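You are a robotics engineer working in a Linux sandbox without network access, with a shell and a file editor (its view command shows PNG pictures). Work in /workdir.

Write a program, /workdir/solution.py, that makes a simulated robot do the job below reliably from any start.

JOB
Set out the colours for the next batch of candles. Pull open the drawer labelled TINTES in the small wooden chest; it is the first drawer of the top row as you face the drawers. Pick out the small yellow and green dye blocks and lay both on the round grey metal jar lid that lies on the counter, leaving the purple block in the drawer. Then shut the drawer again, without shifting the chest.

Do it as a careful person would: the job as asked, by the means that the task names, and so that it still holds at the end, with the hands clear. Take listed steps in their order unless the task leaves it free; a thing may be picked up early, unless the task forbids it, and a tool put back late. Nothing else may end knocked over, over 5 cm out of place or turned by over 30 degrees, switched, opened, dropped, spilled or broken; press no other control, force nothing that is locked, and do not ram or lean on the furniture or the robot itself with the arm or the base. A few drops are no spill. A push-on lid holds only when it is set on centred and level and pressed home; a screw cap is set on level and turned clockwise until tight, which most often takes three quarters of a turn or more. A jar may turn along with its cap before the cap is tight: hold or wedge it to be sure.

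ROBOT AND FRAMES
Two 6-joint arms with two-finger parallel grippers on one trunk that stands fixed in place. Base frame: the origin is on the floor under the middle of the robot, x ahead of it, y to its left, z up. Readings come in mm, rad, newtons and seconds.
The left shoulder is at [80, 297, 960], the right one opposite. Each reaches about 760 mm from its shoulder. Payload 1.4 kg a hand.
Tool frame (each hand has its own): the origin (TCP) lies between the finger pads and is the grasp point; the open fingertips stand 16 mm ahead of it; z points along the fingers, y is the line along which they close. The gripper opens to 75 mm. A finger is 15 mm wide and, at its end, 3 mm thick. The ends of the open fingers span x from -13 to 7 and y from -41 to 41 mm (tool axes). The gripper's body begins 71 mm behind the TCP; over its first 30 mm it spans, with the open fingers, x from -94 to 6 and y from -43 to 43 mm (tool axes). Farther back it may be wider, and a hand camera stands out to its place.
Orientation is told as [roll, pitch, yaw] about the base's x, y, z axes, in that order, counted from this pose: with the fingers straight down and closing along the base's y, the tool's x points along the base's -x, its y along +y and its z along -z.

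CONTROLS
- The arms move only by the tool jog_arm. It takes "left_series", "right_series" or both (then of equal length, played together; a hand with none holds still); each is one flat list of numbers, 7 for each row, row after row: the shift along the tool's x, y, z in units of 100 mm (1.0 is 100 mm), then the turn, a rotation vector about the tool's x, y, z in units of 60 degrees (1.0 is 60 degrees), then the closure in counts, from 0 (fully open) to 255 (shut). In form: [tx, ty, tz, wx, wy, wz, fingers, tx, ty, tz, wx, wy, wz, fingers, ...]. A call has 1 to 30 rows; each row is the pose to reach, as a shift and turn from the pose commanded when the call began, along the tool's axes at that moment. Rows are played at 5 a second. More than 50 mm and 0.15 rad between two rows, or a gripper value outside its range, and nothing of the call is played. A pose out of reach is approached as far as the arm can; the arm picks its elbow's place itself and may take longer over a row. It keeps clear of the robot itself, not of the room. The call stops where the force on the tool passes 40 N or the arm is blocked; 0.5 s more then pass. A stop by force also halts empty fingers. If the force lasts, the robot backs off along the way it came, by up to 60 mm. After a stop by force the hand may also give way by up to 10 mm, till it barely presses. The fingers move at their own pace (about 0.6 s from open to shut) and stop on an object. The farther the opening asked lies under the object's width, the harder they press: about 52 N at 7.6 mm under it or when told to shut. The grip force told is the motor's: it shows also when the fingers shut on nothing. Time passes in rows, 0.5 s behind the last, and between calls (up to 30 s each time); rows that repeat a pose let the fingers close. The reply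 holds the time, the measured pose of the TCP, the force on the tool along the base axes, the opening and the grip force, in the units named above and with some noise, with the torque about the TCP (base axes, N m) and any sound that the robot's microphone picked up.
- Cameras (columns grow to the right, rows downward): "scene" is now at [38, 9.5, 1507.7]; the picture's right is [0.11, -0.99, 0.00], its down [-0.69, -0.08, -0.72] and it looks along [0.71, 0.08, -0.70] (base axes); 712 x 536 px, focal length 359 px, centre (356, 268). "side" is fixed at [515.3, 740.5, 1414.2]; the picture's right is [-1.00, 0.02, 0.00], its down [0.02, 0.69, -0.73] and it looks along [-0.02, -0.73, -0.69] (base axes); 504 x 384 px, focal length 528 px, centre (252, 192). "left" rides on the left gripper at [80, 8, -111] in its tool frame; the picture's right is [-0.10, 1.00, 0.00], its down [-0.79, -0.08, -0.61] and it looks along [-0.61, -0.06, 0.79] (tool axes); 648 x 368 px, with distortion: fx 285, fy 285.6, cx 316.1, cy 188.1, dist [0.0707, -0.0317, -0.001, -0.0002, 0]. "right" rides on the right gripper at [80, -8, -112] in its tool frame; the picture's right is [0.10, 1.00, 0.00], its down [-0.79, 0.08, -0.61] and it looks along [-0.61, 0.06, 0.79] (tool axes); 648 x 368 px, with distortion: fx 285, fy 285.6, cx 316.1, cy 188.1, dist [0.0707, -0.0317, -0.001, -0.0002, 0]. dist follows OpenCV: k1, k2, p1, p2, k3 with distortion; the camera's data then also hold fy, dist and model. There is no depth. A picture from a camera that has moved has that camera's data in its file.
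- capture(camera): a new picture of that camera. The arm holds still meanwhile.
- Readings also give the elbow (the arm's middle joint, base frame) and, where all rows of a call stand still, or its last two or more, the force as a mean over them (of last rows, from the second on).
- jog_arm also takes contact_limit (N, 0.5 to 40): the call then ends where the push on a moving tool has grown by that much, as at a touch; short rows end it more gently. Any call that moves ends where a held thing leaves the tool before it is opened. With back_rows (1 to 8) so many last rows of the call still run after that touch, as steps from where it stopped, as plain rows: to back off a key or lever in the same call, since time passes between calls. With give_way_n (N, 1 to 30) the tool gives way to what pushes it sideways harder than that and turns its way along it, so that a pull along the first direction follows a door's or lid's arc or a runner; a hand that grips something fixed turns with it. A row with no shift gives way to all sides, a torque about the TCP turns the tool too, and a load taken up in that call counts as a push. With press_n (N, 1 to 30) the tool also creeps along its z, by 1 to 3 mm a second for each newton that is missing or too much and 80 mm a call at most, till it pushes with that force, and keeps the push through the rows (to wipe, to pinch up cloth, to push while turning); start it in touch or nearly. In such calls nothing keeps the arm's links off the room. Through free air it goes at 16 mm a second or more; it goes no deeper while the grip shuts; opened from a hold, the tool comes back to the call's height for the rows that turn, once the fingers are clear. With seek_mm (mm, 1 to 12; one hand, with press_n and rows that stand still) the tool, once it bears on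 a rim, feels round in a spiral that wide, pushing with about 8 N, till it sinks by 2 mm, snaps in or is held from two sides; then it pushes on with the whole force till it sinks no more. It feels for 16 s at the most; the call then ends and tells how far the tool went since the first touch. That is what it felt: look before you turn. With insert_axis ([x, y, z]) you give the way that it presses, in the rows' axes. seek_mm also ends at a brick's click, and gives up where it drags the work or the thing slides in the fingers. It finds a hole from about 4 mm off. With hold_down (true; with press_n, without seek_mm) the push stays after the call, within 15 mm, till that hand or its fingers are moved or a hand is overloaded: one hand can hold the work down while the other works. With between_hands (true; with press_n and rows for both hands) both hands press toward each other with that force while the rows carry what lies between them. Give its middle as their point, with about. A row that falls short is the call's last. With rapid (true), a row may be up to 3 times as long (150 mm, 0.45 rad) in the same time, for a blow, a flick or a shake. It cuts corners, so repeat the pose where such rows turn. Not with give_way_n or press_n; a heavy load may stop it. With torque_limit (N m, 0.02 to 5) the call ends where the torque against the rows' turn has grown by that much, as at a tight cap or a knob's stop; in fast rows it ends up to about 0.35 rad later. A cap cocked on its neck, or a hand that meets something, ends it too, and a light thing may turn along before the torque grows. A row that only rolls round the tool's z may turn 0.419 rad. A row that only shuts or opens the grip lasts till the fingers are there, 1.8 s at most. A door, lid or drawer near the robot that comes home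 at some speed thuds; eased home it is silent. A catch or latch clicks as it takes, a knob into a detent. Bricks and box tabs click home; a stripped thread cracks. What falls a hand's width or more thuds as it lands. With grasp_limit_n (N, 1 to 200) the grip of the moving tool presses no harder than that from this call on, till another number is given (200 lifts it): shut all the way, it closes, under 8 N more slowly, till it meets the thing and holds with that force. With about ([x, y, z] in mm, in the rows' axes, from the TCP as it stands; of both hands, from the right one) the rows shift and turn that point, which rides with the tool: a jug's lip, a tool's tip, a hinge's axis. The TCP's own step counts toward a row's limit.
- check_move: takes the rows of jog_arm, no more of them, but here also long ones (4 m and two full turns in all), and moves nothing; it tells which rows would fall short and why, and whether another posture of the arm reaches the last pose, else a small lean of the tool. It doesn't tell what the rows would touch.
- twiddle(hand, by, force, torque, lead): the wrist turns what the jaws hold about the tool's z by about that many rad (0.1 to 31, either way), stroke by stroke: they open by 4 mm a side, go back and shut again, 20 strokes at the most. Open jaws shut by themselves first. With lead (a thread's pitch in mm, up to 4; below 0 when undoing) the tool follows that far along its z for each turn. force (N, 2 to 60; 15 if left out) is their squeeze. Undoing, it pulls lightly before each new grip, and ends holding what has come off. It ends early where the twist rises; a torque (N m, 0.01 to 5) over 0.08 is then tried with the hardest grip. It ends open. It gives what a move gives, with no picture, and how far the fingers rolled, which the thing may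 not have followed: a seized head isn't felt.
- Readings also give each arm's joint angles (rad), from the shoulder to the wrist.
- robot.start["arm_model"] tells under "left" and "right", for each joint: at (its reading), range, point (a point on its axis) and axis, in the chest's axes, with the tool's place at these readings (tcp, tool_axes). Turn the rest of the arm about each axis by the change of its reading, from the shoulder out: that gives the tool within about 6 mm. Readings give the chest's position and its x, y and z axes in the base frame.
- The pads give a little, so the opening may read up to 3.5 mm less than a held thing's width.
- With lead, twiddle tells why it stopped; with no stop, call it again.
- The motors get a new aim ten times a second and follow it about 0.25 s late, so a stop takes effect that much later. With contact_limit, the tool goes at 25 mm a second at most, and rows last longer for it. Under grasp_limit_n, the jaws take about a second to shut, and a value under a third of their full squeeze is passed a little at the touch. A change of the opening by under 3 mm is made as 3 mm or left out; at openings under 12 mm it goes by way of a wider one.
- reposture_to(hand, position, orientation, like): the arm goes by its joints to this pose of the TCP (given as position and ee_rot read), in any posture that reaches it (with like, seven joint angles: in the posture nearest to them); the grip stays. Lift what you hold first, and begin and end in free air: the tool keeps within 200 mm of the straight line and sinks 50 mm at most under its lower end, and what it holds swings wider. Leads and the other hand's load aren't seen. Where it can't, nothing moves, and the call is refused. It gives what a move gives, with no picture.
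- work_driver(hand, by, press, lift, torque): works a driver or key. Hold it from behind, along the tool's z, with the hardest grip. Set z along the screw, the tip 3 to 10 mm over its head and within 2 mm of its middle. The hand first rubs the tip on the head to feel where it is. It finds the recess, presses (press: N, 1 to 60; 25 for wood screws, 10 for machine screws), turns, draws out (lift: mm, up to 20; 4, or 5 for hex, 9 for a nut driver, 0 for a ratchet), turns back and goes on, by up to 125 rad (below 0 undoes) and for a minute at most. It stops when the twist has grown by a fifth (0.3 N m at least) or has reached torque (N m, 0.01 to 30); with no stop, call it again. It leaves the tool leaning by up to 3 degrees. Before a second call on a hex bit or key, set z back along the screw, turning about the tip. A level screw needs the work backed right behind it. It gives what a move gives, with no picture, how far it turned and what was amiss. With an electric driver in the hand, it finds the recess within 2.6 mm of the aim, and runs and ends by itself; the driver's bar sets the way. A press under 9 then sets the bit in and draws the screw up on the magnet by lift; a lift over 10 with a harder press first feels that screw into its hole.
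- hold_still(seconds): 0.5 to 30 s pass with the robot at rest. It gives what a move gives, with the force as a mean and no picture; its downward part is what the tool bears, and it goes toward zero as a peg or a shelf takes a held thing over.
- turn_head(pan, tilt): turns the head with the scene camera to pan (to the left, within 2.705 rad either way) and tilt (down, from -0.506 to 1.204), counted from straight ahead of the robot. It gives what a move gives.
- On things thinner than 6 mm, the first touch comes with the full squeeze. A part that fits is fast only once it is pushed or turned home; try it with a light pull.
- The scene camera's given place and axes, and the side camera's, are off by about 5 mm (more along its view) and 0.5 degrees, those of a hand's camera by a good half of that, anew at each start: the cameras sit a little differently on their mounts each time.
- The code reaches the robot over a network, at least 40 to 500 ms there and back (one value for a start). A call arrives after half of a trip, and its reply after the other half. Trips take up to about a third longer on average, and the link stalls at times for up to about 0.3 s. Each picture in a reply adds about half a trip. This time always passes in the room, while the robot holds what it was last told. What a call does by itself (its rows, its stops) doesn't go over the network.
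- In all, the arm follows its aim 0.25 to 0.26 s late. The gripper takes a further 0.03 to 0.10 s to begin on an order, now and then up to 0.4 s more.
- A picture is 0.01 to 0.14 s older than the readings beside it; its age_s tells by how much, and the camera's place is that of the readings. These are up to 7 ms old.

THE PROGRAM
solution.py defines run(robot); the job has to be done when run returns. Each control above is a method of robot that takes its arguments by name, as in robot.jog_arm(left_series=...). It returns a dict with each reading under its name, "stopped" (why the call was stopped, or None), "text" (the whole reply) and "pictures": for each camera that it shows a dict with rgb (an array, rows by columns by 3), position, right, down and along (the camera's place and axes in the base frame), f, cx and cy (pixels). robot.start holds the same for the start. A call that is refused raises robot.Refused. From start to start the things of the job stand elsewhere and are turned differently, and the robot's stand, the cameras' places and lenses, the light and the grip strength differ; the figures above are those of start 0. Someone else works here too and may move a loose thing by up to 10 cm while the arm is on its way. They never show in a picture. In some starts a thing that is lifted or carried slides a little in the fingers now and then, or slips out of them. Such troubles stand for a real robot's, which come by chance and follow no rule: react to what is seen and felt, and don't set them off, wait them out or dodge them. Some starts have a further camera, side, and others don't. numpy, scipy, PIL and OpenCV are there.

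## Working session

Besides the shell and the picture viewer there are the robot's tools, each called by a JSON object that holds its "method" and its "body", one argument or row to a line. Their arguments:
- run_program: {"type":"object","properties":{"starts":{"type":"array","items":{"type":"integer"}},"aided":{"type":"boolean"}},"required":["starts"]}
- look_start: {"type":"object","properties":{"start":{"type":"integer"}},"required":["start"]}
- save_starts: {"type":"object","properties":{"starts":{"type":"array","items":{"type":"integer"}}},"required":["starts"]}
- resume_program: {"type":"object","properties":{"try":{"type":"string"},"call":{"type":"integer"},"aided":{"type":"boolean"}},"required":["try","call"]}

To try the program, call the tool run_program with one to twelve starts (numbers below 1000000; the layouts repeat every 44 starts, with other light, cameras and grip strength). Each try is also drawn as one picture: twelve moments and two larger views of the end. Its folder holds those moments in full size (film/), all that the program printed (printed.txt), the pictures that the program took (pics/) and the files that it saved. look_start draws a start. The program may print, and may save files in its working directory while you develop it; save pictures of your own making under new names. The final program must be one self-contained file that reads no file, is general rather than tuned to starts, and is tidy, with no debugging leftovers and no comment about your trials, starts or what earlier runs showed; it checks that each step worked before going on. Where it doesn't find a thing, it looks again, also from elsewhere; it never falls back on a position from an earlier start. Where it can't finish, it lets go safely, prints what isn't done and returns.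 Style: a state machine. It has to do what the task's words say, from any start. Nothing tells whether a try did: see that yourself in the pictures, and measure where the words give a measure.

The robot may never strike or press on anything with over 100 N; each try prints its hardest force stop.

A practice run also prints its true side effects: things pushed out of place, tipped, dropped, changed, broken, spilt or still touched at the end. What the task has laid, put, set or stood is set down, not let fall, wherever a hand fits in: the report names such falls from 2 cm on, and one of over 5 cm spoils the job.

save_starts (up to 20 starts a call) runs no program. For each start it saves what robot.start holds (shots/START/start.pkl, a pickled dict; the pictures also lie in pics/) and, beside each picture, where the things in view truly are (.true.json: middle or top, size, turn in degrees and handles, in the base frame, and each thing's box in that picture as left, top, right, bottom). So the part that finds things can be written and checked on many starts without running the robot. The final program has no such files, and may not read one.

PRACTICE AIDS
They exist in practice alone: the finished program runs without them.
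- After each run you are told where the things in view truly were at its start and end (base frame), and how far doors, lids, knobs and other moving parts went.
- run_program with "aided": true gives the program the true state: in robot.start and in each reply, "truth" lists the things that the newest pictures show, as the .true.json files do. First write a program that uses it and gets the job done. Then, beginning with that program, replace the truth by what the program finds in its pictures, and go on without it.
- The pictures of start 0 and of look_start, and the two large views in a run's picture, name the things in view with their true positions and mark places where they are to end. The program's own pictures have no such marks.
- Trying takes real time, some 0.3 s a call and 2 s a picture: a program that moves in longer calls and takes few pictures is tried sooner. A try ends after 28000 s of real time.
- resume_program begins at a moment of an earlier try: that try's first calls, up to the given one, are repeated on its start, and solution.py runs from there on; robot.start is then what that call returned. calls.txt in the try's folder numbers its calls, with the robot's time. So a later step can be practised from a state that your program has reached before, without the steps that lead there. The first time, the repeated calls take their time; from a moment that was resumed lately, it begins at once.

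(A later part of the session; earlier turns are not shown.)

```bash
cd /workdir; grep -v -E "^BLOCKS|^CHECK" runs/007_start23/printed.txt | head -16 | cut -c1-330; echo; grep -v -E "^BLOCKS|^CHECK" runs/007_start17/printed.txt | sed -n '14,34p' | cut -c1-330
```

```text
left cmd [ 300.  380. 1000.] [0. 0. 0.] err [-4.8 -0.7  0.8] [0.2 0.3 0.3] F [-3.4, -1.5, -2.6] gap 74.9 0.0 t 2.0 None []
right cmd [ 290. -440. 1000.] [0. 0. 0.] err [ 0.9 -4.1 -0.9] [-0.3  0.1  0.1] F [0.5, -0.5, -0.6] gap 74.9 0.2 t 3.6 None []
right cmd [270. -73. 960.] [  0. -45.   0.] err [-1.1 -3.5 -3. ] [-0.4  0.7  0.2] F [-0.6, 1.2, -0.4] gap 74.9 0.1 t 8.5 None []
right cmd [233. -73. 840.] [  0. -45.   0.] err [ 3.5  2.7 11.1] [0.6 0.2 0.2] F [0.7, -0.5, 2.1] gap 46.1 0.1 t 10.1 None []
None [('right hand out of reach, approached as far as the arm can', "row 5 (row 5: the arm would meet the robot's body; short by 10.0 mm and 0.0 rad)")]
corr [-2.5  7.  -1.1] 0.4012345679012346
right cmd [280.5 -80.  829.1] [  0.8 -44.8  -0.4] err [-44.    9.6  22. ] [-0.  -0.   0.1] F [1.0, -0.1, 2.3] gap 46.1 0.1 t 11.3 None []
None [('right hand out of reach, approached as far as the arm can', "row 1 (row 1: the arm would meet the robot's body; short by 24.0 mm and 0.0 rad)")]
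corr [-2.6  7.  -1. ] 0.39628482972136225
right cmd [302.6 -80.  829. ] [  0.8 -44.8  -0.3] err [-65.5   9.9  21.5] [ 0.2 -0.1 -0.2] F [0.5, 0.5, 2.3] gap 46.1 0.0 t 12.5 None []
None [('right hand out of reach, approached as far as the arm can', "row 1 (row 1: the arm would meet the robot's body; short by 6.0 mm and 0.0 rad)")]
right cmd [237.1 -70.1 850.5] [  1.  -44.9  -0.6] err [ 0.7 -1.2 -0.6] [-0.5 -0.1 -0.1] F [-0.4, 1.3, 0.2] gap 0.0 38.7 t 15.5 None []
right cmd [135.1 -70.1 850.5] [  1.  -44.9  -0.6] err [48.2 -4.5 -1.7] [-0.4  0.  -0.1] F [0.2, 0.2, -1.7] gap 0.0 38.8 t 17.9 None []
None [('right hand out of reach, approached as far as the arm can', "row 8 (row 8: the arm would meet the robot's body; short by 6.0 mm and 0.0 rad)")]
{'name': 'dye drawer', 'centre': [375.0, -73.0, 830.0], 'handles': [[303.0, -73.0, 828.0]], 'moves': 'slides', 'axis': [-1.0, 0.0, 0.0], 'now': 0.0, 'shut_open': [0.0, 100.0]}
right cmd [183.3 -74.6 848.8] [  0.4 -44.9  -0.3] err [1.6 2.9 1.3] [ 0.6 -0.6 -0.2] F [1.2, -0.3, -0.1] gap 37.0 0.0 t 19.8 None []

right cmd [534.7 -74.4 959.2] [  0. -45.   0.] err [-0.3 -2.2 -8.6] [-0.5  0.9  0.4] F [2.1, 1.3, -1.7] gap 37.0 0.2 t 28.5 None []
right cmd [ 290. -440. 1000.] [0. 0. 0.] err [-0.9  3.5 -0.7] [-0.  -0.5 -0.2] F [-1.0, 0.8, -1.5] gap 37.0 0.1 t 32.3 None []
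right cmd [599. -73. 950.] [  0. -35.   0.] err [-1.4 -3.5 -7.8] [-0.4  0.9  0.1] F [6.9, 2.9, -0.2] gap 25.1 0.1 t 36.8 None []
right cmd [599. -73. 930.] [  0. -35.   0.] err [-0.4 -1.5 -9.7] [-0.2  0.5  0.1] F [3.6, 1.6, -1.0] gap 25.1 0.0 t 39.5 None []
right cmd [ 290. -440. 1000.] [0. 0. 0.] err [ 1.3  4.8 -4. ] [ 0.3  0.3 -0.1] F [2.3, -0.7, -0.3] gap 25.1 0.0 t 45.2 None []
left cmd [599. -73. 950.] [  0. -35.   0.] err [-67.6 107.4  21.4] [-1.2  6.8 -0.6] F [-6.1, 3.8, -0.6] gap 25.0 0.1 t 49.0 None []
None [('left hand out of reach, approached as far as the arm can', "row 15 (row 15: the arm can't take that pose from this posture; short by 14.0 mm and 0.017 rad)")]
left cmd [ 300.  380. 1000.] [0. 0. 0.] err [ 11.9  -4.8 -35.9] [2.1 2.7 0.1] F [5.4, 0.1, 1.9] gap 25.0 0.0 t 56.5 None []
left cmd [560. 120. 930.] [  0. -40. -20.] err [  1.5   3.1 -56. ] [1.9 3.3 0.2] F [2.9, -0.7, 1.3] gap 74.5 0.1 t 59.9 None []
left cmd [560. 110. 850.] [ -0. -30. -20.] err [  1.3   3.5 -56.6] [ 1.7  2.8 -0.1] F [0.2, 1.0, 0.5] gap 74.5 0.0 t 61.6 None []
left cmd [590. 110. 790.] [  0. -45. -20.] err [ -9.8   2.4 -38.9] [ 2.1  5.9 -0.6] F [-3.4, 0.0, 14.6] gap 74.3 0.1 t 63.5 None []
left cmd [610. 110. 770.] [ -0. -45. -10.] err [-26.3  -0.4 -16.6] [ 1.4  7.7 -8.1] F [3.6, -1.3, 2.0] gap 74.5 0.0 t 65.4 stopped in row 2 (left hand): the force on the tool passed its limit at 40 N (the readings are from after the stop); the commanded pose is now the measured one []
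stopped in row 2 (left hand): the force on the tool passed its limit at 40 N (the readings are from after the stop); the commanded pose is now the measured one [('stops so far', '1, the hardest at 40 N'), ('stopped in row 2 (left hand)', 'the force on the tool passed its limit at 40 N (the readings are from after the stop); the 
```

```bash
cd /workdir && ls -la && cat src/a_base.py src/b_chest.py src/c_hand.py
```

```text
total 6016
drwxr-xr-x  7 agent agent    4096 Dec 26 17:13 .
drwxr-xr-x 22 root  root     4096 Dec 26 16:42 ..
-rw-r--r--  1 agent agent    2445 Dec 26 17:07 ba.py
-rw-r--r--  1 agent agent    1150 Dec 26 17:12 dev.py
-rw-r--r--  1 agent agent     915 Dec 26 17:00 e1.py
-rw-r--r--  1 agent agent    1344 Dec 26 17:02 e2.py
-rw-r--r--  1 agent agent     822 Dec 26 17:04 e3.py
-rw-r--r--  1 agent agent    2662 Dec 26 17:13 e4.py
-rw-r--r--  1 agent agent    2002 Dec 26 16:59 kin.py
-rw-r--r--  1 agent agent     272 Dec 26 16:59 lay.py
-rw-r--r--  1 agent agent    2284 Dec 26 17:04 lib0.py
-rw-r--r--  1 agent agent 5084166 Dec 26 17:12 m.png
-rw-r--r--  1 agent agent  952380 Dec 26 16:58 m2.png
-rw-r--r--  1 agent agent     708 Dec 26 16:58 mont.py
drwxr-xr-x  2 agent agent    4096 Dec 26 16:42 pics
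-rw-r--r--  1 agent agent    3953 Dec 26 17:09 plan0.py
-rw-r--r--  1 agent agent     632 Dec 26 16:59 reach.py
drwxr-xr-x 11 agent agent    4096 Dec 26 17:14 runs
drwxr-xr-x 50 agent agent    4096 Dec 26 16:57 shots
-rw-r--r--  1 agent agent     324 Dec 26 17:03 show.py
-rw-r--r--  1 agent agent   19529 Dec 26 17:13 solution.py
drwxr-xr-x  2 agent agent    4096 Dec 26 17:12 src
drwxr-xr-x  3 agent agent    4096 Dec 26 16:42 start0
-rw-r--r--  1 agent agent     737 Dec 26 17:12 t1.py
-rw-r--r--  1 agent agent     932 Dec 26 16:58 tab.py
-rw-r--r--  1 agent agent    1884 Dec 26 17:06 vis.py
-rw-r--r--  1 agent agent     223 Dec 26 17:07 zoom.py
import cv2
import numpy as np
from scipy.spatial.transform import Rotation

UP = np.array([0.0, 0.0, 1.0])
FINGERS_DOWN = np.diag([-1.0, 1.0, -1.0])


def turn(rotvec):
    return Rotation.from_rotvec(rotvec).as_matrix()


def turn_between(a, b):
    """Rotation vector that takes the axes a to the axes b."""
    return Rotation.from_matrix(b @ a.T).as_rotvec()


def hand_axes(yaw, pitch, roll=0.0):
    """Tool axes for a heading, a lean about the closing line (below 0: forward) and a slope of that line."""
    angles = np.stack(np.broadcast_arrays(yaw, roll, pitch), -1)
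    return Rotation.from_euler("ZXY", angles, degrees=True).as_matrix() @ FINGERS_DOWN


def unit(v):
    return v / np.maximum(np.linalg.norm(v, axis=-1, keepdims=True), 1e-9)


class Pose:
    """A frame: its origin p and its axes, the columns of R."""

    def __init__(self, p, R):
        self.p, self.R = np.array(p, float), np.array(R, float)

    def __matmul__(self, other):
        return Pose(self.p + self.R @ other.p, self.R @ other.R)

    def inverse(self):
        return Pose(-self.R.T @ self.p, self.R.T)

    def outward(self, points):
        return np.asarray(points, float) @ self.R.T + self.p

    def inward(self, points):
        return (np.asarray(points, float) - self.p) @ self.R

    def shifted(self, by):
        return Pose(self.p + by, self.R)

    def nudged(self, d):
        return Pose(self.p + d[:3], turn(d[3:6]) @ self.R)

    def way_to(self, other):
        return np.r_[other.p - self.p, turn_between(self.R, other.R)]


class View:
    """A picture with its lens; pose is the camera's (x right, y down, z along)."""

    def __init__(self, picture):
        self.rgb = np.asarray(picture["rgb"], np.float32)
        u, _, v = np.linalg.svd(np.array([picture["right"], picture["down"], picture["along"]], float).T)
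        self.pose = Pose(picture["position"], u @ v)
        self.f = np.array([picture["f"], picture.get("fy", picture["f"])], float)
        self.centre = np.array([picture["cx"], picture["cy"]], float) - 0.5
        self.dist = np.array(picture.get("dist", np.zeros(5)), float)
        self.free = np.ones(self.rgb.shape[:2], np.float32)

    def distort(self, xy):
        k1, k2, p1, p2, k3 = self.dist[:5]
        x, y = xy[..., 0], xy[..., 1]
        r2 = np.minimum(x * x + y * y, 2.5)
        gain = 1 + r2 * (k1 + r2 * (k2 + r2 * k3))
        return np.stack([x * gain + 2 * p1 * x * y + p2 * (r2 + 2 * x * x),
                         y * gain + p1 * (r2 + 2 * y * y) + 2 * p2 * x * y], -1)

    def project(self, points, pose=None):
        q = (pose or self.pose).inward(points)
        uv = self.distort(q[..., :2] / np.maximum(q[..., 2:], 1.0)) * self.f + self.centre
        return np.where(q[..., 2:] > 15, uv, -1e4)

    def rays(self, uv, pose=None):
        seen = (np.asarray(uv, float) - self.centre) / self.f
        xy = seen
        for _ in range(6):
            xy = xy + seen - self.distort(xy)
        return unit(np.concatenate([xy, np.ones_like(xy[..., :1])], -1)) @ (pose or self.pose).R.T

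    def on_level(self, uv, z):
        """Where the rays through these pixels meet the height z."""
        d = self.rays(uv)
        return self.pose.p + d * ((z - self.pose.p[2]) / np.minimum(d[..., 2:], -1e-3))

    def sees(self, uv):
        return sample(self.free, uv) > 0.99


def sample(image, uv):
    """Bilinear values of an image at any array of pixel places; 0 outside it."""
    flat = np.asarray(uv, np.float32).reshape(-1, 2)
    padded = np.zeros((max(1, -(-len(flat) // 1024)) * 1024, 2), np.float32)
    padded[:len(flat)] = flat
    values = cv2.remap(image, padded.reshape(-1, 1024, 2), None, cv2.INTER_LINEAR)
    return values.reshape((-1,) + image.shape[2:])[:len(flat)].reshape(np.shape(uv)[:-1] + image.shape[2:])


def blur(image, sigma):
    return cv2.GaussianBlur(image, (0, 0), sigma)


# The chest's own frame: origin on the counter under the middle of its front, x into it, y to the left.
COUNTER_Z = 720.0
CHEST_BOX = ([0, -165, 0], [150, 165, 162])
COLUMN, ROW = 107.33, 77.0
DRAWER_Y, DRAWER_FLOOR, DRAWER_RIM, DRAWER_HALF = COLUMN, 90.0, 140.5, 44.0
KNOB = np.array([-18.0, DRAWER_Y, 108.0])
NOTHING, WOOD, LABEL, BRASS = 0, 1, 2, 3


def chest_parts(opening):
    """Boxes (low corner, high corner, material, whether it rides with the dye drawer)."""
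    parts = [(*CHEST_BOX, WOOD, False)]
    for column in (-1, 0, 1):
        for row in (0, 1):
            y, z, rides = column * COLUMN, row * ROW, (column, row) == (1, 1)
            parts += [([-4, y - 48.4, z + 9.3], [1, y + 48.4, z + 75.5], WOOD, rides),
                      ([-4.1, y - 30, z + 53], [-4, y + 30, z + 67], LABEL, rides),
                      ([-22, y - 9, z + 22], [-13, y + 9, z + 40], BRASS, rides),
                      ([-13, y - 4.5, z + 26.5], [-4, y + 4.5, z + 35.5], BRASS, rides)]
    y, half, rim = DRAWER_Y, DRAWER_HALF, DRAWER_RIM
    parts += [([1, y + half, 86], [130, y + half + 4, rim], WOOD, True),
              ([1, y - half - 4, 86], [130, y - half, rim], WOOD, True),
              ([1, y - half, 86], [5, y + half, rim], WOOD, True),
              ([1, y - half, 86], [130, y + half, DRAWER_FLOOR], WOOD, True)]
    low, high, material, rides = (np.array(column, float) for column in zip(*parts))
    out = rides[:, None] * [opening, 0, 0]
    return low - out, high - out, material.astype(int), rides


def cast(origin, rays, low, high):
    """For each ray: the distance to the first box, that box (-1 if none) and the axis of the face met."""
    inverse = 1 / np.where(np.abs(rays) < 1e-9, 1e-9, rays)[:, None, :]
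    a, b = (low - origin) * inverse, (high - origin) * inverse
    entry = np.minimum(a, b)
    near, far = entry.max(-1), np.maximum(a, b).min(-1)
    near = np.where((near < far) & (near > 0), near, 1e9)
    box, every = near.argmin(1), np.arange(len(rays))
    distance = near[every, box]
    return distance, np.where(distance < 1e9, box, -1), entry[every, box].argmax(-1)


def box_edges(low, high, spacing):
    """Points along the edges of boxes, with their directions and the boxes that they belong to."""
    points, tangents, owners = [], [], []
    for box, (lo, hi) in enumerate(zip(low, high)):
        for axis in range(3):
            count = int((hi[axis] - lo[axis]) / spacing[box])
            if count < 2:
                continue
            j, k = (axis + 1) % 3, (axis + 2) % 3
            for a in (lo[j], hi[j])[:1 + int(hi[j] - lo[j] > 1)]:
                for b in (lo[k], hi[k])[:1 + int(hi[k] - lo[k] > 1)]:
                    edge = np.zeros((count, 3))
                    edge[:, axis] = lo[axis] + (np.arange(count) + 0.5) / count * (hi[axis] - lo[axis])
                    edge[:, j], edge[:, k] = a, b
                    points.append(edge)
                    tangents.append(np.tile(np.eye(3)[axis], (count, 1)))
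                    owners.append(np.full(count, box))
    return np.concatenate(points), np.concatenate(tangents), np.concatenate(owners)


def woodness(rgb):
    """High on the chest's orange wood, low on the counter, the labels and the robot."""
    return np.clip((rgb[..., 0] - rgb[..., 2]) / (rgb[..., 0] + rgb[..., 2] + 10), 0.05, 0.45)


class Outline:
    """The chest's edges that a camera at `pose` (chest frame) sees, and how they move in the picture
    with seven numbers: the camera's shift and turn, and the drawer's opening."""

    def __init__(self, view, pose, opening, side=2.0):
        low, high, material, rides = chest_parts(opening)
        spacing = np.select([material == LABEL, material == BRASS], [3.0, 1e3], 6.0)
        points, tangents, owner = box_edges(low, high, spacing)
        reach = np.linalg.norm(points - pose.p, axis=1)
        uv = view.project(points, pose)
        along = view.project(points + tangents, pose) - uv
        normal = unit(along[:, ::-1] * [1, -1])
        keep = (cast(pose.p, unit(points - pose.p), low, high)[0] > reach - 0.6) & (uv[:, 0] > -1e3)
        keep &= np.linalg.norm(along, axis=1) * reach > 0.25 * view.f[0]
        points, owner, uv, normal = points[keep], owner[keep], uv[keep], normal[keep]
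        (d0, b0, f0), (d1, b1, f1) = (cast(pose.p, view.rays(uv + s * side * normal, pose), low, high)
                                      for s in (-1, 1))
        m0, m1 = (np.where(b < 0, NOTHING, material[b]) for b in (b0, b1))
        sign = (m1 == WOOD).astype(float) - (m0 == WOOD)
        label = material[owner] == LABEL
        crease = (m0 == WOOD) & (m1 == WOOD) & ((f0 != f1) | (np.abs(d0 - d1) > 25))
        keep = ((sign != 0) | crease) & (m0 != BRASS) & (m1 != BRASS) & (label == ((m0 == LABEL) | (m1 == LABEL)))
        self.points, self.uv, self.normal = points[keep], uv[keep], normal[keep]
        self.sign, self.label, self.rides = sign[keep], label[keep], rides[owner[keep]]
        steps = np.diag([0.1, 0.1, 0.1, 1e-3, 1e-3, 1e-3, 0.1])
        self.motion = np.stack([(view.project(self.points - self.rides[:, None] * [d[6], 0, 0], pose.nudged(d))
                                 - self.uv) / d.sum() for d in steps], -1)


def wood_flux(view, uv, inward, sigma):
    """How much the wood begins at these pixels, going along `inward`."""
    wood = blur(woodness(blur(view.rgb, 0.6)), sigma)
    slope = np.dstack(np.gradient(wood)[::-1]) * (view.free[..., None] * 2.5 * sigma)
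    return (sample(slope.astype(np.float32), uv) * inward).sum(-1)


def search_outline(view, pose, opening, spread):
    """Coarse match of the outline to the picture: a random search that narrows round its best draws."""
    random = np.random.default_rng(0)
    line = Outline(view, pose, opening)
    use = np.flatnonzero(line.sign)
    if len(use) < 20:
        return np.zeros(7)
    use = random.permutation(use)[:260]
    uv, motion, inward = line.uv[use], line.motion[use], (line.normal * line.sign[:, None])[use]
    weight = np.linalg.inv(spread)
    mean, cover = np.zeros(7), spread
    for sigma in (6, 5, 4, 3, 2.5, 2, 1.5):
        draws = random.multivariate_normal(mean, cover, 1500)
        score = wood_flux(view, uv + (motion @ draws.T).transpose(2, 0, 1), inward, sigma).sum(1)
        score -= 0.15 * ((draws @ weight) * draws).sum(1)
        best = draws[np.argsort(-score)[:50]]
        mean, cover = best.mean(0), 1.5 * np.cov(best.T) + 1e-4 * spread
    return mean


def edge_offsets(view, uv, normal, reach, rise=None):
    """Offset along the normal and strength of the clearest edge near each pixel.
    Where `rise` is not 0, only an edge whose blue rises with that sign counts."""
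    steps = np.arange(-reach - 1, reach + 1.01, 0.5)
    along = normal[:, ::-1] * [1, -1]
    places = uv[:, None] + steps[:, None] * normal[:, None]
    profile = np.mean([sample(view.rgb, places + s * along[:, None]) for s in (-1.5, -0.5, 0.5, 1.5)], 0)
    slope = (profile[:, 3:] - profile[:, :-3]) / (profile.mean(1, keepdims=True) + 12)
    strength = np.linalg.norm(slope, axis=-1)
    if rise is not None:
        strength = np.where(rise[:, None] != 0, np.maximum(1.5 * rise[:, None] * slope[..., 2], 0), strength)
    middle = (steps[3:] + steps[:-3]) / 2
    inner = strength[:, 1:-1]
    peaks = inner * (inner >= strength[:, :-2]) * (inner >= strength[:, 2:])
    i = (peaks * np.exp(-0.5 * (middle[1:-1] / reach) ** 2)).argmax(1) + 1
    every = np.arange(len(uv))
    a, b, c = (strength[every, i + k] for k in (-1, 0, 1))
    offset = middle[i] + 0.5 * np.clip(0.5 * (c - a) / np.maximum(2 * b - a - c, 1e-6), -1, 1)
    return offset, peaks[every, i - 1] * view.sees(places).all(1)


class Match:
    """The chest's outline fitted to a picture: the camera's pose in the chest's frame, the opening,
    what the picture tells about these seven numbers, and the share of the edges that was found."""

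    def __init__(self, view, pose, opening, spread, search=True):
        weight = np.linalg.inv(spread)
        total = search_outline(view, pose, opening, spread) if search else np.zeros(7)
        for reach, width in ((4, 2.5), (3, 1.5), (2.5, 1.0), (2, 0.8), (2, 0.7)):
            line = Outline(view, pose.nudged(total), opening + total[6])
            offset, strength = edge_offsets(view, line.uv, line.normal, reach, -line.sign * line.label)
            rows = (line.motion * line.normal[..., None]).sum(1)
            trust = np.clip((strength - 0.08) / 0.25, 0, 1) * np.where(line.sign != 0, 1.0, 0.5)
            step = np.zeros(7)
            for _ in range(6):
                w = trust / (1 + ((offset - rows @ step) / width) ** 2) ** 2
                told = (rows.T * w) @ rows
                pull = (rows.T * w) @ offset
                step = np.linalg.solve(told + weight, pull - weight @ total)
            total = total + step
        self.pose, self.opening = pose.nudged(total), opening + total[6]
        self.told, self.pull = told, pull - told @ step
        self.line = line
        self.found = (np.abs(offset - rows @ step) < 1.0) & (strength > 0.12)
        expected = (line.sign != 0) & view.sees(line.uv)
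        self.count = int((self.found & expected).sum())
        self.share = self.count / max(expected.sum(), 1)


# The fingers in the tool's frame: at each z, the x of the back edge and the thickness.
TIP_Z, FINGER_FRONT = 16.0, 6.5
FINGER_PROFILE = np.array([(16, -5.6, 2.0), (12, -8.8, 2.6), (8, -12, 3.2), (2, -16.7, 4.0), (-4, -21.4, 5.0),
                           (-12, -28.4, 6.5), (-19, -34, 9.2), (-25, -39, 11.8), (-30, -44.5, 14), (-35, -50, 16.2),
                           (-40, -58, 18.3), (-46, -71.5, 20.7), (-52, -89, 23), (-58, -92, 24), (-66, -94, 24)])


def mask_own_hand(view, mount, gap):
    """Marks the pixels that the hand hides from its own camera; mount is the camera's pose on the tool."""
    hidden = np.zeros(view.free.shape, np.uint8)
    z, back, thick = FINGER_PROFILE.T
    for side in (-1, 1):
        rings = np.stack([np.stack(np.broadcast_arrays(x, side * (gap / 2 + y), z), -1)
                          for x in (FINGER_FRONT, back) for y in (0.0, thick)], 1)
        for pair in zip(rings, rings[1:]):
            corners = view.project(np.concatenate(pair), mount).astype(np.int32)
            cv2.fillConvexPoly(hidden, cv2.convexHull(corners), 1)
    body = [(x, y, z) for x in (FINGER_FRONT, -40) for y in (-45, 45) for z in (-63, -100)]
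    body += [(FINGER_FRONT, side * (gap / 2 + 24), z) for side in (-1, 1) for z in (-63, -80)]
    cv2.fillConvexPoly(hidden, cv2.convexHull(view.project(body, mount).astype(np.int32)), 1)
    view.free = 1.0 - cv2.dilate(hidden, np.ones((9, 9), np.uint8)).astype(np.float32)
```

```bash
cd /workdir && cat lib0.py dev.py vis.py mont.py show.py lay.py kin.py plan0.py e4.py t1.py
```

```text
import numpy as np, cv2, pickle
from scipy.spatial.transform import Rotation as Rot
np.set_printoptions(precision=1,suppress=True,linewidth=200)
R0=np.diag([-1.,1,-1])
def ori(r,p,y): return Rot.from_euler('xyz',[r,p,y],degrees=True).as_matrix()@R0
def eul(R): return Rot.from_matrix(R@R0).as_euler('xyz',degrees=True)
class Bot:
    def __init__(s,robot):
        s.r=robot; s.last=robot.start; s.log=[]; s.truth={}
        s.st=dict(robot.start); s.grip={'left':0,'right':0}
        s.note(robot.start,'start')
        s.cmd={h:s.pose(h) for h in('left','right')}
    def note(s,rep,tag):
        s.last=rep; s.st.update(rep)
        tr=rep.get('truth')
        if tr:
            if isinstance(tr,dict): tr=tr.get('things',[])
            for t in tr: s.truth[t['name']]=t
        s.log.append((tag,{k:v for k,v in rep.items()}))
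        return rep
    def pose(s,h): return np.array(s.st[h+'_position'],float),Rot.from_euler('xyz',s.st[h+'_ee_rot']).as_matrix()@R0
    def go(s,h,p,R=None,grip=None,step=30,rstep=0.12,hold=0,**kw):
        p0,Ra=s.cmd[h]
        if R is None: R=Ra
        if p is None: p=p0
        p=np.array(p,float)
        if grip is not None: s.grip[h]=grip
        d=Ra.T@(p-p0); w=Rot.from_matrix(Ra.T@R).as_rotvec()
        n=int(max(1,np.ceil(np.linalg.norm(d)/step),np.ceil(np.linalg.norm(w)/rstep))); n=min(n,30-hold)
        rows=[]
        for k in list(range(1,n+1))+[n]*hold: rows+=list(d*k/n/100)+list(w*k/n/(np.pi/3))+[s.grip[h]]
        rep=s.note(s.r.jog_arm(**{h+'_series':[float(x) for x in rows]},**kw),('go',h,p,R))
        s.cmd[h]=(p,R)
        pm,Rm=s.pose(h)
        print(h,'cmd',p,eul(R),'err',pm-p,np.degrees(Rot.from_matrix(Rm@R.T).as_rotvec()),'F',rep[h+'_force'],'gap',rep[h+'_finger_gap'],rep[h+'_finger_force'],'t',rep['t'],rep['stopped'],list(rep.get('pictures',{})))
        if rep['stopped'] or any('out of reach' in k for k in rep): s.cmd[h]=(pm,Rm); print(rep['stopped'],[(k,v) for k,v in rep.items() if ' ' in k and 'joint' not in k and 'chest' not in k and 'head' not in k])
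        return rep
    def cap(s,c):
        return s.note(s.r.capture(camera=c),('cap',c))['pictures'][c]
    def head(s,pan,tilt): return s.note(s.r.turn_head(pan=pan,tilt=tilt),'head')
    def save(s): pickle.dump(s.log,open('log.pkl','wb'))
import glob,pickle,time
for _f in sorted(glob.glob('/workdir/src/[a-y]_*.py')): exec(compile(open(_f).read(),_f,'exec'))
from vis import caps
from mont import mont
np.set_printoptions(precision=2,suppress=True,linewidth=200)
def tool(st,h): return Pose(st[h+'_position'],Rotation.from_euler('xyz',st[h+'_ee_rot']).as_matrix()@FINGERS_DOWN)
def truth(run):
    T={}
    for tag,r in pickle.load(open(run+'/log.pkl','rb')):
        for t in r.get('truth',[]): T.setdefault(t['name'],t)
    return T
def true_chest(run):
    k=np.array(truth(run)['dye drawer']['handles'][0]); return Pose(k-KNOB,np.eye(3))
def draw(view,m=None,sc=1,txt=''):
    im=(255*(view.rgb[:,:,::-1]/255)**0.7).astype(np.uint8).copy()
    im=(im*(0.6+0.4*view.free[...,None])).astype(np.uint8)
    im=cv2.resize(im,None,fx=sc,fy=sc,interpolation=cv2.INTER_CUBIC)
    if m is not None:
        for u,ok,s in zip(m.line.uv,m.found,m.line.sign):
            if abs(u).max()<2000: cv2.circle(im,tuple(((u+.5)*sc-.5).round().astype(int).tolist()),1,((0,255,0) if s else (255,200,0)) if ok else (0,0,255),-1)
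    cv2.putText(im,txt,(5,im.shape[0]-8),0,0.5,(0,255,255),1)
    return im
import numpy as np, cv2, pickle
from scipy.spatial.transform import Rotation as Rot
R0=np.diag([-1.,1,-1])
np.set_printoptions(precision=2,suppress=True,linewidth=200)
def camR(p):
    R=np.array([p['right'],p['down'],p['along']],float); u,_,v=np.linalg.svd(R); return u@v
def Kof(p): return np.array([[p['f'],0,p['cx']],[0,p.get('fy',p['f']),p['cy']],[0,0,1.]]), np.array(p.get('dist',np.zeros(5)),float)
def proj(p,P,R=None,c=None):
    R=camR(p) if R is None else R; c=np.array(p['position']) if c is None else c
    K,d=Kof(p); P=np.asarray(P,float); Q=(P.reshape(-1,3)-c)@R.T
    return cv2.projectPoints(Q,np.zeros(3),np.zeros(3),K,d)[0].reshape(P.shape[:-1]+(2,))
def pose(r,h): return np.array(r[h+'_position'],float),Rot.from_euler('xyz',r[h+'_ee_rot']).as_matrix()@R0
def caps(run):
    L=pickle.load(open(run+'/log.pkl','rb')); st={}; out=[]
    for tag,r in L:
        st={**st,**r}
        if tag[0]=='cap': out.append((tag[1],r['pictures'][tag[1]],dict(st)))
    return out
def rect(p,o,eu,ev,ur,vr,sc=5,R=None,c=None,grid=10,gam=0.55):
    u=np.arange(ur[0],ur[1],1/sc); v=np.arange(vr[0],vr[1],1/sc)
    P=o+u[None,:,None]*eu+v[:,None,None]*ev
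    uv=proj(p,P,R,c).astype(np.float32)
    im=cv2.remap(p['rgb'][:,:,::-1].copy(),uv[...,0],uv[...,1],cv2.INTER_CUBIC)
    im=(255*(im/255.)**gam).astype(np.uint8)
    if grid:
      ov=im.copy()
      for g in range(-400,400,grid):
        if ur[0]<=g<ur[1]: x=int((g-ur[0])*sc); cv2.line(ov,(x,0),(x,im.shape[0]),(0,255,255) if g else (0,0,255),1); cv2.putText(im,str(g),(x+1,10),0,0.35,(0,0,255)); cv2.putText(ov,str(g),(x+1,10),0,0.35,(0,0,255))
        if vr[0]<=g<vr[1]: y=int((g-vr[0])*sc); cv2.line(ov,(0,y),(im.shape[1],y),(0,255,255) if g else (0,0,255),1); cv2.putText(im,str(g),(1,y-1),0,0.35,(0,0,255)); cv2.putText(ov,str(g),(1,y-1),0,0.35,(0,0,255))
      im=cv2.addWeighted(im,0.65,ov,0.35,0)
    return im
import pickle, numpy as np, cv2, sys
def mont(ims, cols, size=None):
    if size: ims=[cv2.resize(i,size,interpolation=cv2.INTER_AREA) for i in ims]
    h=max(i.shape[0] for i in ims); w=max(i.shape[1] for i in ims)
    rows=(len(ims)+cols-1)//cols
    M=np.zeros((rows*h,cols*w,3),np.uint8)
    for k,i in enumerate(ims):
        M[k//cols*h:k//cols*h+i.shape[0],k%cols*w:k%cols*w+i.shape[1]]=i
    return M
if __name__=='__main__':
    ims=[]
    for s in range(12):
        d=pickle.load(open(f'shots/{s}/start.pkl','rb'))
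        i=d['pictures']['scene']['rgb'][:,:,::-1].copy()
        cv2.putText(i,str(s),(10,30),0,1,(0,255,255),2)
        ims.append(i)
    cv2.imwrite('m.png',mont(ims,3,(600,450)))
import glob,cv2,sys
from mont import mont
fs=sorted(glob.glob(sys.argv[1]+'/pics/*.png'))
sel=fs[int(sys.argv[2]):int(sys.argv[3])] if len(sys.argv)>2 else fs
ims=[]
for f in sel:
    i=cv2.imread(f); cv2.putText(i,f.split('/')[-1],(5,15),0,0.5,(0,255,255),1); ims.append(i)
cv2.imwrite('m.png',mont(ims,3)); print(len(fs))
import json,glob,numpy as np
def layout(s):
    T={}
    for f in glob.glob(f'/workdir/shots/{s%44}/pics/*.true.json'):
        for t in json.load(open(f))['things']: T[t['name']]=t
    return np.array(T['dye drawer']['handles'][0]),np.array(T['metal jar lid']['centre'])
import numpy as np, pickle
from scipy.spatial.transform import Rotation as Rot
from scipy.optimize import least_squares
R0=np.diag([-1.,1,-1])
def ori(r,p,y): return Rot.from_euler('xyz',[r,p,y],degrees=True).as_matrix()@R0
M=pickle.load(open('/workdir/shots/0/start.pkl','rb'))['arm_model']
IDX=[0,1,3,4,5,6]
def fk(side,q,pts=False):
    m=M[side]; R=np.eye(3); t=np.zeros(3); P=[]
    for k,i in enumerate(IDX):
        a=np.array(m['axis'][i]); p=np.array(m['point'][i])+[0,0,960]
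        P.append(R@p+t)
        Ri=Rot.from_rotvec(a/np.linalg.norm(a)*(q[k]-m['at'][i])).as_matrix()
        t=t+R@(p-Ri@p); R=R@Ri
    pos=R@(np.array(m['tcp'])+[0,0,960])+t; Rt=R@np.array(m['tool_axes']).T
    return (pos,Rt,P) if pts else (pos,Rt)
def ik(side,pos,R,q0=None):
    m=M[side]; lo=np.array([m['range'][i][0] for i in IDX]); hi=np.array([m['range'][i][1] for i in IDX])
    if q0 is None: q0=np.array([m['at'][i] for i in IDX])
    def f(q):
        p,Rq=fk(side,q); return np.r_[p-pos,200*Rot.from_matrix(R.T@Rq).as_rotvec()]
    r=least_squares(f,q0,bounds=(lo,hi))
    return r.x,np.linalg.norm(r.fun),np.minimum(r.x-lo,hi-r.x).min()
if __name__=='__main__':
    for k in [(303,-73),(358,-123),(527,-180),(527,129),(659,-73),(628,-73),(477,19)]:
        for side in ['left','right']:
            out=[]
            for pitch in [-20,-35,-50,-70]:
                o=[]
                for dx in (0,-100):
                    q,e,mg=ik(side,np.array([k[0]+dx,k[1],828.]),ori(0,pitch,0))
                    o.append('%4.0f/%.2f'%(e,mg))
                out.append(' '.join(o))
            print(k,side,' | '.join(out))
    print('lid')
    for k in [(718,278),(722,194),(637,-8),(623,24),(714,142),(670,71),(382,230),(402,68),(415,19)]:
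        for side in ['left','right']:
            out=[]
            for pitch in [0,-10,-20,-35]:
                q,e,mg=ik(side,np.array([k[0],k[1],750.]),ori(0,pitch,0))
                out.append('%4.0f/%.2f'%(e,mg))
            print(k,side,' | '.join(out))
import numpy as np, pickle
from scipy.spatial.transform import Rotation as Rot
import kin
from lay import layout
R0=np.diag([-1.,1,-1])
class Kin:
    def __init__(s,m,h=960.):
        P=np.array(m['point'])+[0,0,h]; A=np.array(m['axis']); at=m['at']; s.rng=np.array(m['range'])[[0,1,3,4,5,6]]
        s.base=P[0]; s.sg=A[0][2]
        n=A[1]; r=np.array([n[1],-n[0],0]); pl=lambda p:np.array([(p-s.base)@r,p[2]])
        s.sh=pl(P[1]); u=pl(P[3])-s.sh; f=pl(P[4])-pl(P[3])
        s.l1,s.l2=np.linalg.norm(u),np.linalg.norm(f)
        W=P[5]+A[5]*((P[6]-P[5])@A[5]); s.l3=np.linalg.norm(W-P[4])
        T=np.array(m['tool_axes']); s.w=T@(W-np.array(m['tcp'])-[0,0,h])
        el=lambda v:np.arctan2(v[1],v[0])
        s.o2=at[1]+el(u); s.o3=at[3]-(el(u)-el(f)); s.o4=at[4]-(el(f)-el(pl(W)-pl(P[4])))
    def slack(s,p,R):
        W=p+R@s.w; d=W[...,:2]-s.base[:2]; rad=np.linalg.norm(d,axis=-1); r=np.concatenate([d/rad[...,None],0*rad[...,None]],-1)
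        z=R[...,:,2]; zr=(z*r).sum(-1); e3=np.arctan2(z[...,2],zr)
        n=np.stack([-r[...,1],r[...,0],0*rad],-1); q5=np.arccos(np.clip((z*n).sum(-1),-1,1))
        a=rad-s.l3*np.cos(e3)-s.sh[0]; b=W[...,2]-s.l3*np.sin(e3)-s.sh[1]; D=np.hypot(a,b)
        c=np.clip((D*D-s.l1**2-s.l2**2)/(2*s.l1*s.l2),-1,1); bend=np.arccos(c)
        e1=np.arctan2(b,a)+np.arctan2(s.l2*np.sin(bend),s.l1+s.l2*c); e2=e1-bend
        a5=np.cross(n,z); a5/=np.linalg.norm(a5,axis=-1,keepdims=True)
        q6=np.arctan2((R[...,:,1]*a5).sum(-1),(R[...,:,0]*a5).sum(-1))
        return s.l1+s.l2-D,np.stack([s.o2-e1,s.o3+bend,s.o4+e2-e3,q5,q6],-1)
K={h:Kin(kin.M[h]) for h in('left','right')}
def hand(gap):
    zs=np.array([16,12,8,2,-4,-12,-19,-25,-30,-35,-40,-46,-52,-58,-66,-71,-85,-100.])
    back=np.interp(-zs,[-16,-8,4,12,25,35,40,46,52,71],[-5.6,-12,-21.4,-28.4,-39,-50,-58,-71.5,-89,-94])
    th=np.interp(-zs,[-16,0,13,30,55],[2.5,4.3,6.5,14,24])
    P=[]
    for z,b,t in zip(zs,back,th):
        y=gap/2+t if z>-70 else max(43,gap/2+t)
        for x in np.linspace(6.5,b,6):
            for sg in(-1,1):
                P.append([x,sg*y,z])
                if z>0: P.append([x,sg*gap/2,z])
    return np.array(P)
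def sdf(P,lo,hi):
    d=np.maximum(np.array(lo)-P,P-np.array(hi)); return np.linalg.norm(np.maximum(d,0),axis=-1)+np.minimum(d.max(-1),0)
def oris(ys,ps,rs):
    g=np.array([(y,p,r) for y in ys for p in ps for r in rs],float)
    return g,Rot.from_euler('ZXY',g[:,[0,2,1]],degrees=True).as_matrix()@R0
def best(side,F,s,blk,others,gap=24):
    # F: chest front point at drawer centre y
    c=np.array([F[0]-s+blk[0],F[1]+blk[1],810.])
    g,R=oris([blk[2]+a+b for a in(-90,0,90) for b in(-20,-10,0,10,20)],range(-50,15,5),range(-20,21,5))
    H=hand(gap); Q=np.einsum('nij,pj->npi',R,H)
    tip=R@np.array([1.,0,13]); p=c-tip; p[:,2]=811-Q[:,:,2].min(1)
    Q=Q+p[:,None,:]-[F[0]-s,F[1],0]
    boxes=[([-4,-48.4,800],[1,48.4,872.5]),([1,-48,800],[5,48,860.5]),([0,44,800],[130,48,860.5]),([0,-48,800],[130,-44,860.5]),([s,-272,860],[s+150,58,882])]
    cl=np.min([sdf(Q,*b).min(1) for b in boxes],0)
    for o in others:
        Rb=Rot.from_euler('z',o[2],degrees=True).as_matrix()
        cl=np.minimum(cl,sdf((Q-[o[0],o[1],814])@Rb,[-7,-7,-4],[7,7,4]).min(1)+3)
    sl,q=K[side].slack(p,R)
    ok=(sl>8)&(q[:,2]<1.5)&(np.abs(q[:,4])<1.95)
    mis=np.abs((g[:,0]-blk[2]+45)%90-45)
    sc=np.where(ok,np.minimum(cl,9)-0.1*mis-0.15*np.abs(g[:,2]),-99)
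    i=sc.argmax(); return '%5.1f %-16s'%(cl[i],g[i].astype(int).tolist()) if ok[i] else ' '*22
if __name__=='__main__':
    for h in K:
        p=np.array([400,50,850.]); R=kin.ori(10,-20,15); print(kin.ik(h,p,R)[0],K[h].slack(p,R),K[h].l1,K[h].l2,K[h].l3,K[h].w)
    Y,G,Pu=(40.4,24,0),(52.4,0,20),(64.4,-24,40)
    for s in range(44):
        k,l=layout(s); F=k+[18,0,0]
        print('%2d'%s,k[:2],'L green',best('left',F,96,G,[Y,Pu]),'yel',best('left',F,96,Y,[Pu]),'| R green',best('right',F,96,G,[Y,Pu]),'yel',best('right',F,96,Y,[Pu]))
def tool(st,h): return Pose(st[h+'_position'],Rotation.from_euler('xyz',st[h+'_ee_rot']).as_matrix()@FINGERS_DOWN)
def run(robot):
    b=Bot(robot); rng=np.random.default_rng(1)
    park={'left':[300,380,1000],'right':[290,-440,1000]}
    def reach(h,p,R):
        p0,Ra=b.cmd[h]
        r=robot.check_move(**{h+'_series':[float(x) for x in list(Ra.T@(np.array(p)-p0)/100)+list(Rot.from_matrix(Ra.T@R).as_rotvec()/(np.pi/3))+[0]]})
        print('CHECK',r['text'][:200])
        return 'short' not in r['text'] and 'out of reach' not in r['text']
    try:
        k=np.array(b.truth['dye drawer']['handles'][0]); ch=Pose(k-KNOB,np.eye(3))
        for h in park: b.go(h,park[h],ori(0,0,0)); b.cap(h)
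        b.head(0,0.95); b.cap('scene')
        h='right' if k[1]<0 else 'left'
        R=ori(0,-45,0)
        b.go(h,[max(k[0]-110,270),k[1],960],R)
        b.go(h,[k[0]-70,k[1],840],R,grip=100)
        def corr():
            v=View(b.cap(h)); mask_own_hand(v,tool(b.st,h).inverse()@v.pose,b.st[h+'_finger_gap'])
            m=Match(v,ch.inverse()@v.pose,0,np.diag([8,8,8,.06,.06,.06,1])**2)
            t=ch@m.pose@v.pose.inverse()@tool(b.st,h); print('corr',t.p-tool(b.st,h).p,m.share); return t.p-tool(b.st,h).p
        d=corr(); b.go(h,k+[-25,0,0]-d); d=corr()
        b.go(h,k+[-3,0,0]-d,step=8); b.go(h,None,grip=255,hold=3,grasp_limit_n=25); b.cap(h)
        p=b.cmd[h][0]
        b.go(h,p+[-102,0,0],step=8); b.cap(h); print(b.truth['dye drawer'])
        b.go(h,None,grip=128,hold=3); b.go(h,p+[-120,0,20]); b.go(h,p+[-120,0,130]); b.go(h,park[h],ori(0,0,0)); b.cap('scene')
        for h,sg in (('right',1),('left',-1)):
            b.go(h,[k[0]-60,k[1],950],ori(0,-35,0),grip=170)
            for yaw,pitch,dx,dy,z in [(0,-15,-60,0,930),(0,-15,-60,0,900),(0,-15,-40,0,910),(0,-15,-60,-20,910),(0,-15,-60,20,910),(0,-15,-60,0,930),(0,-35,-60,0,930),(40,-25,-50,0,930),(85,-30,-50,0,930),(85,-30,-50,0,900),(85,-10,-50,20,930),(-30,-20,-50,0,930)]:
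                p=[k[0]+dx,k[1]+dy*sg,z]; R=ori(0,pitch,yaw*sg)
                if reach(h,p,R): b.go(h,p,R); b.cap(h)
                if any('wax' in t['name'] for t in b.last['truth']): print('BLOCKS',[(np.array(t['centre'])-k+[b.truth['dye drawer']['now']-18,0,0],t['yaw']) for t in b.last['truth'] if 'wax' in t['name']])
            b.go(h,park[h],ori(0,0,0))
        l=np.array(b.truth['metal jar lid']['centre']); h='left'
        b.go(h,[l[0]-60,l[1]+30,930],ori(0,-40,-20),grip=0)
        for yaw,pitch,dx,z in [(-20,-30,-60,850),(-20,-45,-30,790),(-10,-45,-10,770)]:
            p=[l[0]+dx,l[1]+20,z]; R=ori(0,pitch,yaw)
            if reach(h,p,R): b.go(h,p,R); b.cap(h)
    finally: b.save()
from dev import *
ims=[]
for run in ['runs/004_start2','runs/005_start2','runs/006_start17']:
    ch=true_chest(run)
    for k,(c,p,st) in enumerate(caps(run)):
        if c not in('left','right'): continue
        v=View(p); mask_own_hand(v,tool(st,c).inverse()@v.pose,st[c+'_finger_gap'])
        s=[t['now'] for t in st['truth'] if t['name']=='dye drawer']; s=s[0] if s else 0
        p0=ch.inverse()@v.pose; t=time.time()
        m=Match(v,p0,s,np.diag([8,8,8,.05,.05,.05,3])**2)
        d=p0.way_to(m.pose); print(run,k,c,d[:3],np.degrees(d[3:]),'open %.1f %.1f'%(s,m.opening),m.count,'%.2f'%m.share,'%.2fs'%(time.time()-t))
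        ims.append(draw(v,m,txt='%s %d'%(run,k)))
cv2.imwrite('m.png',mont(ims[:5]+ims[7:9]+ims[14:22],3))
```

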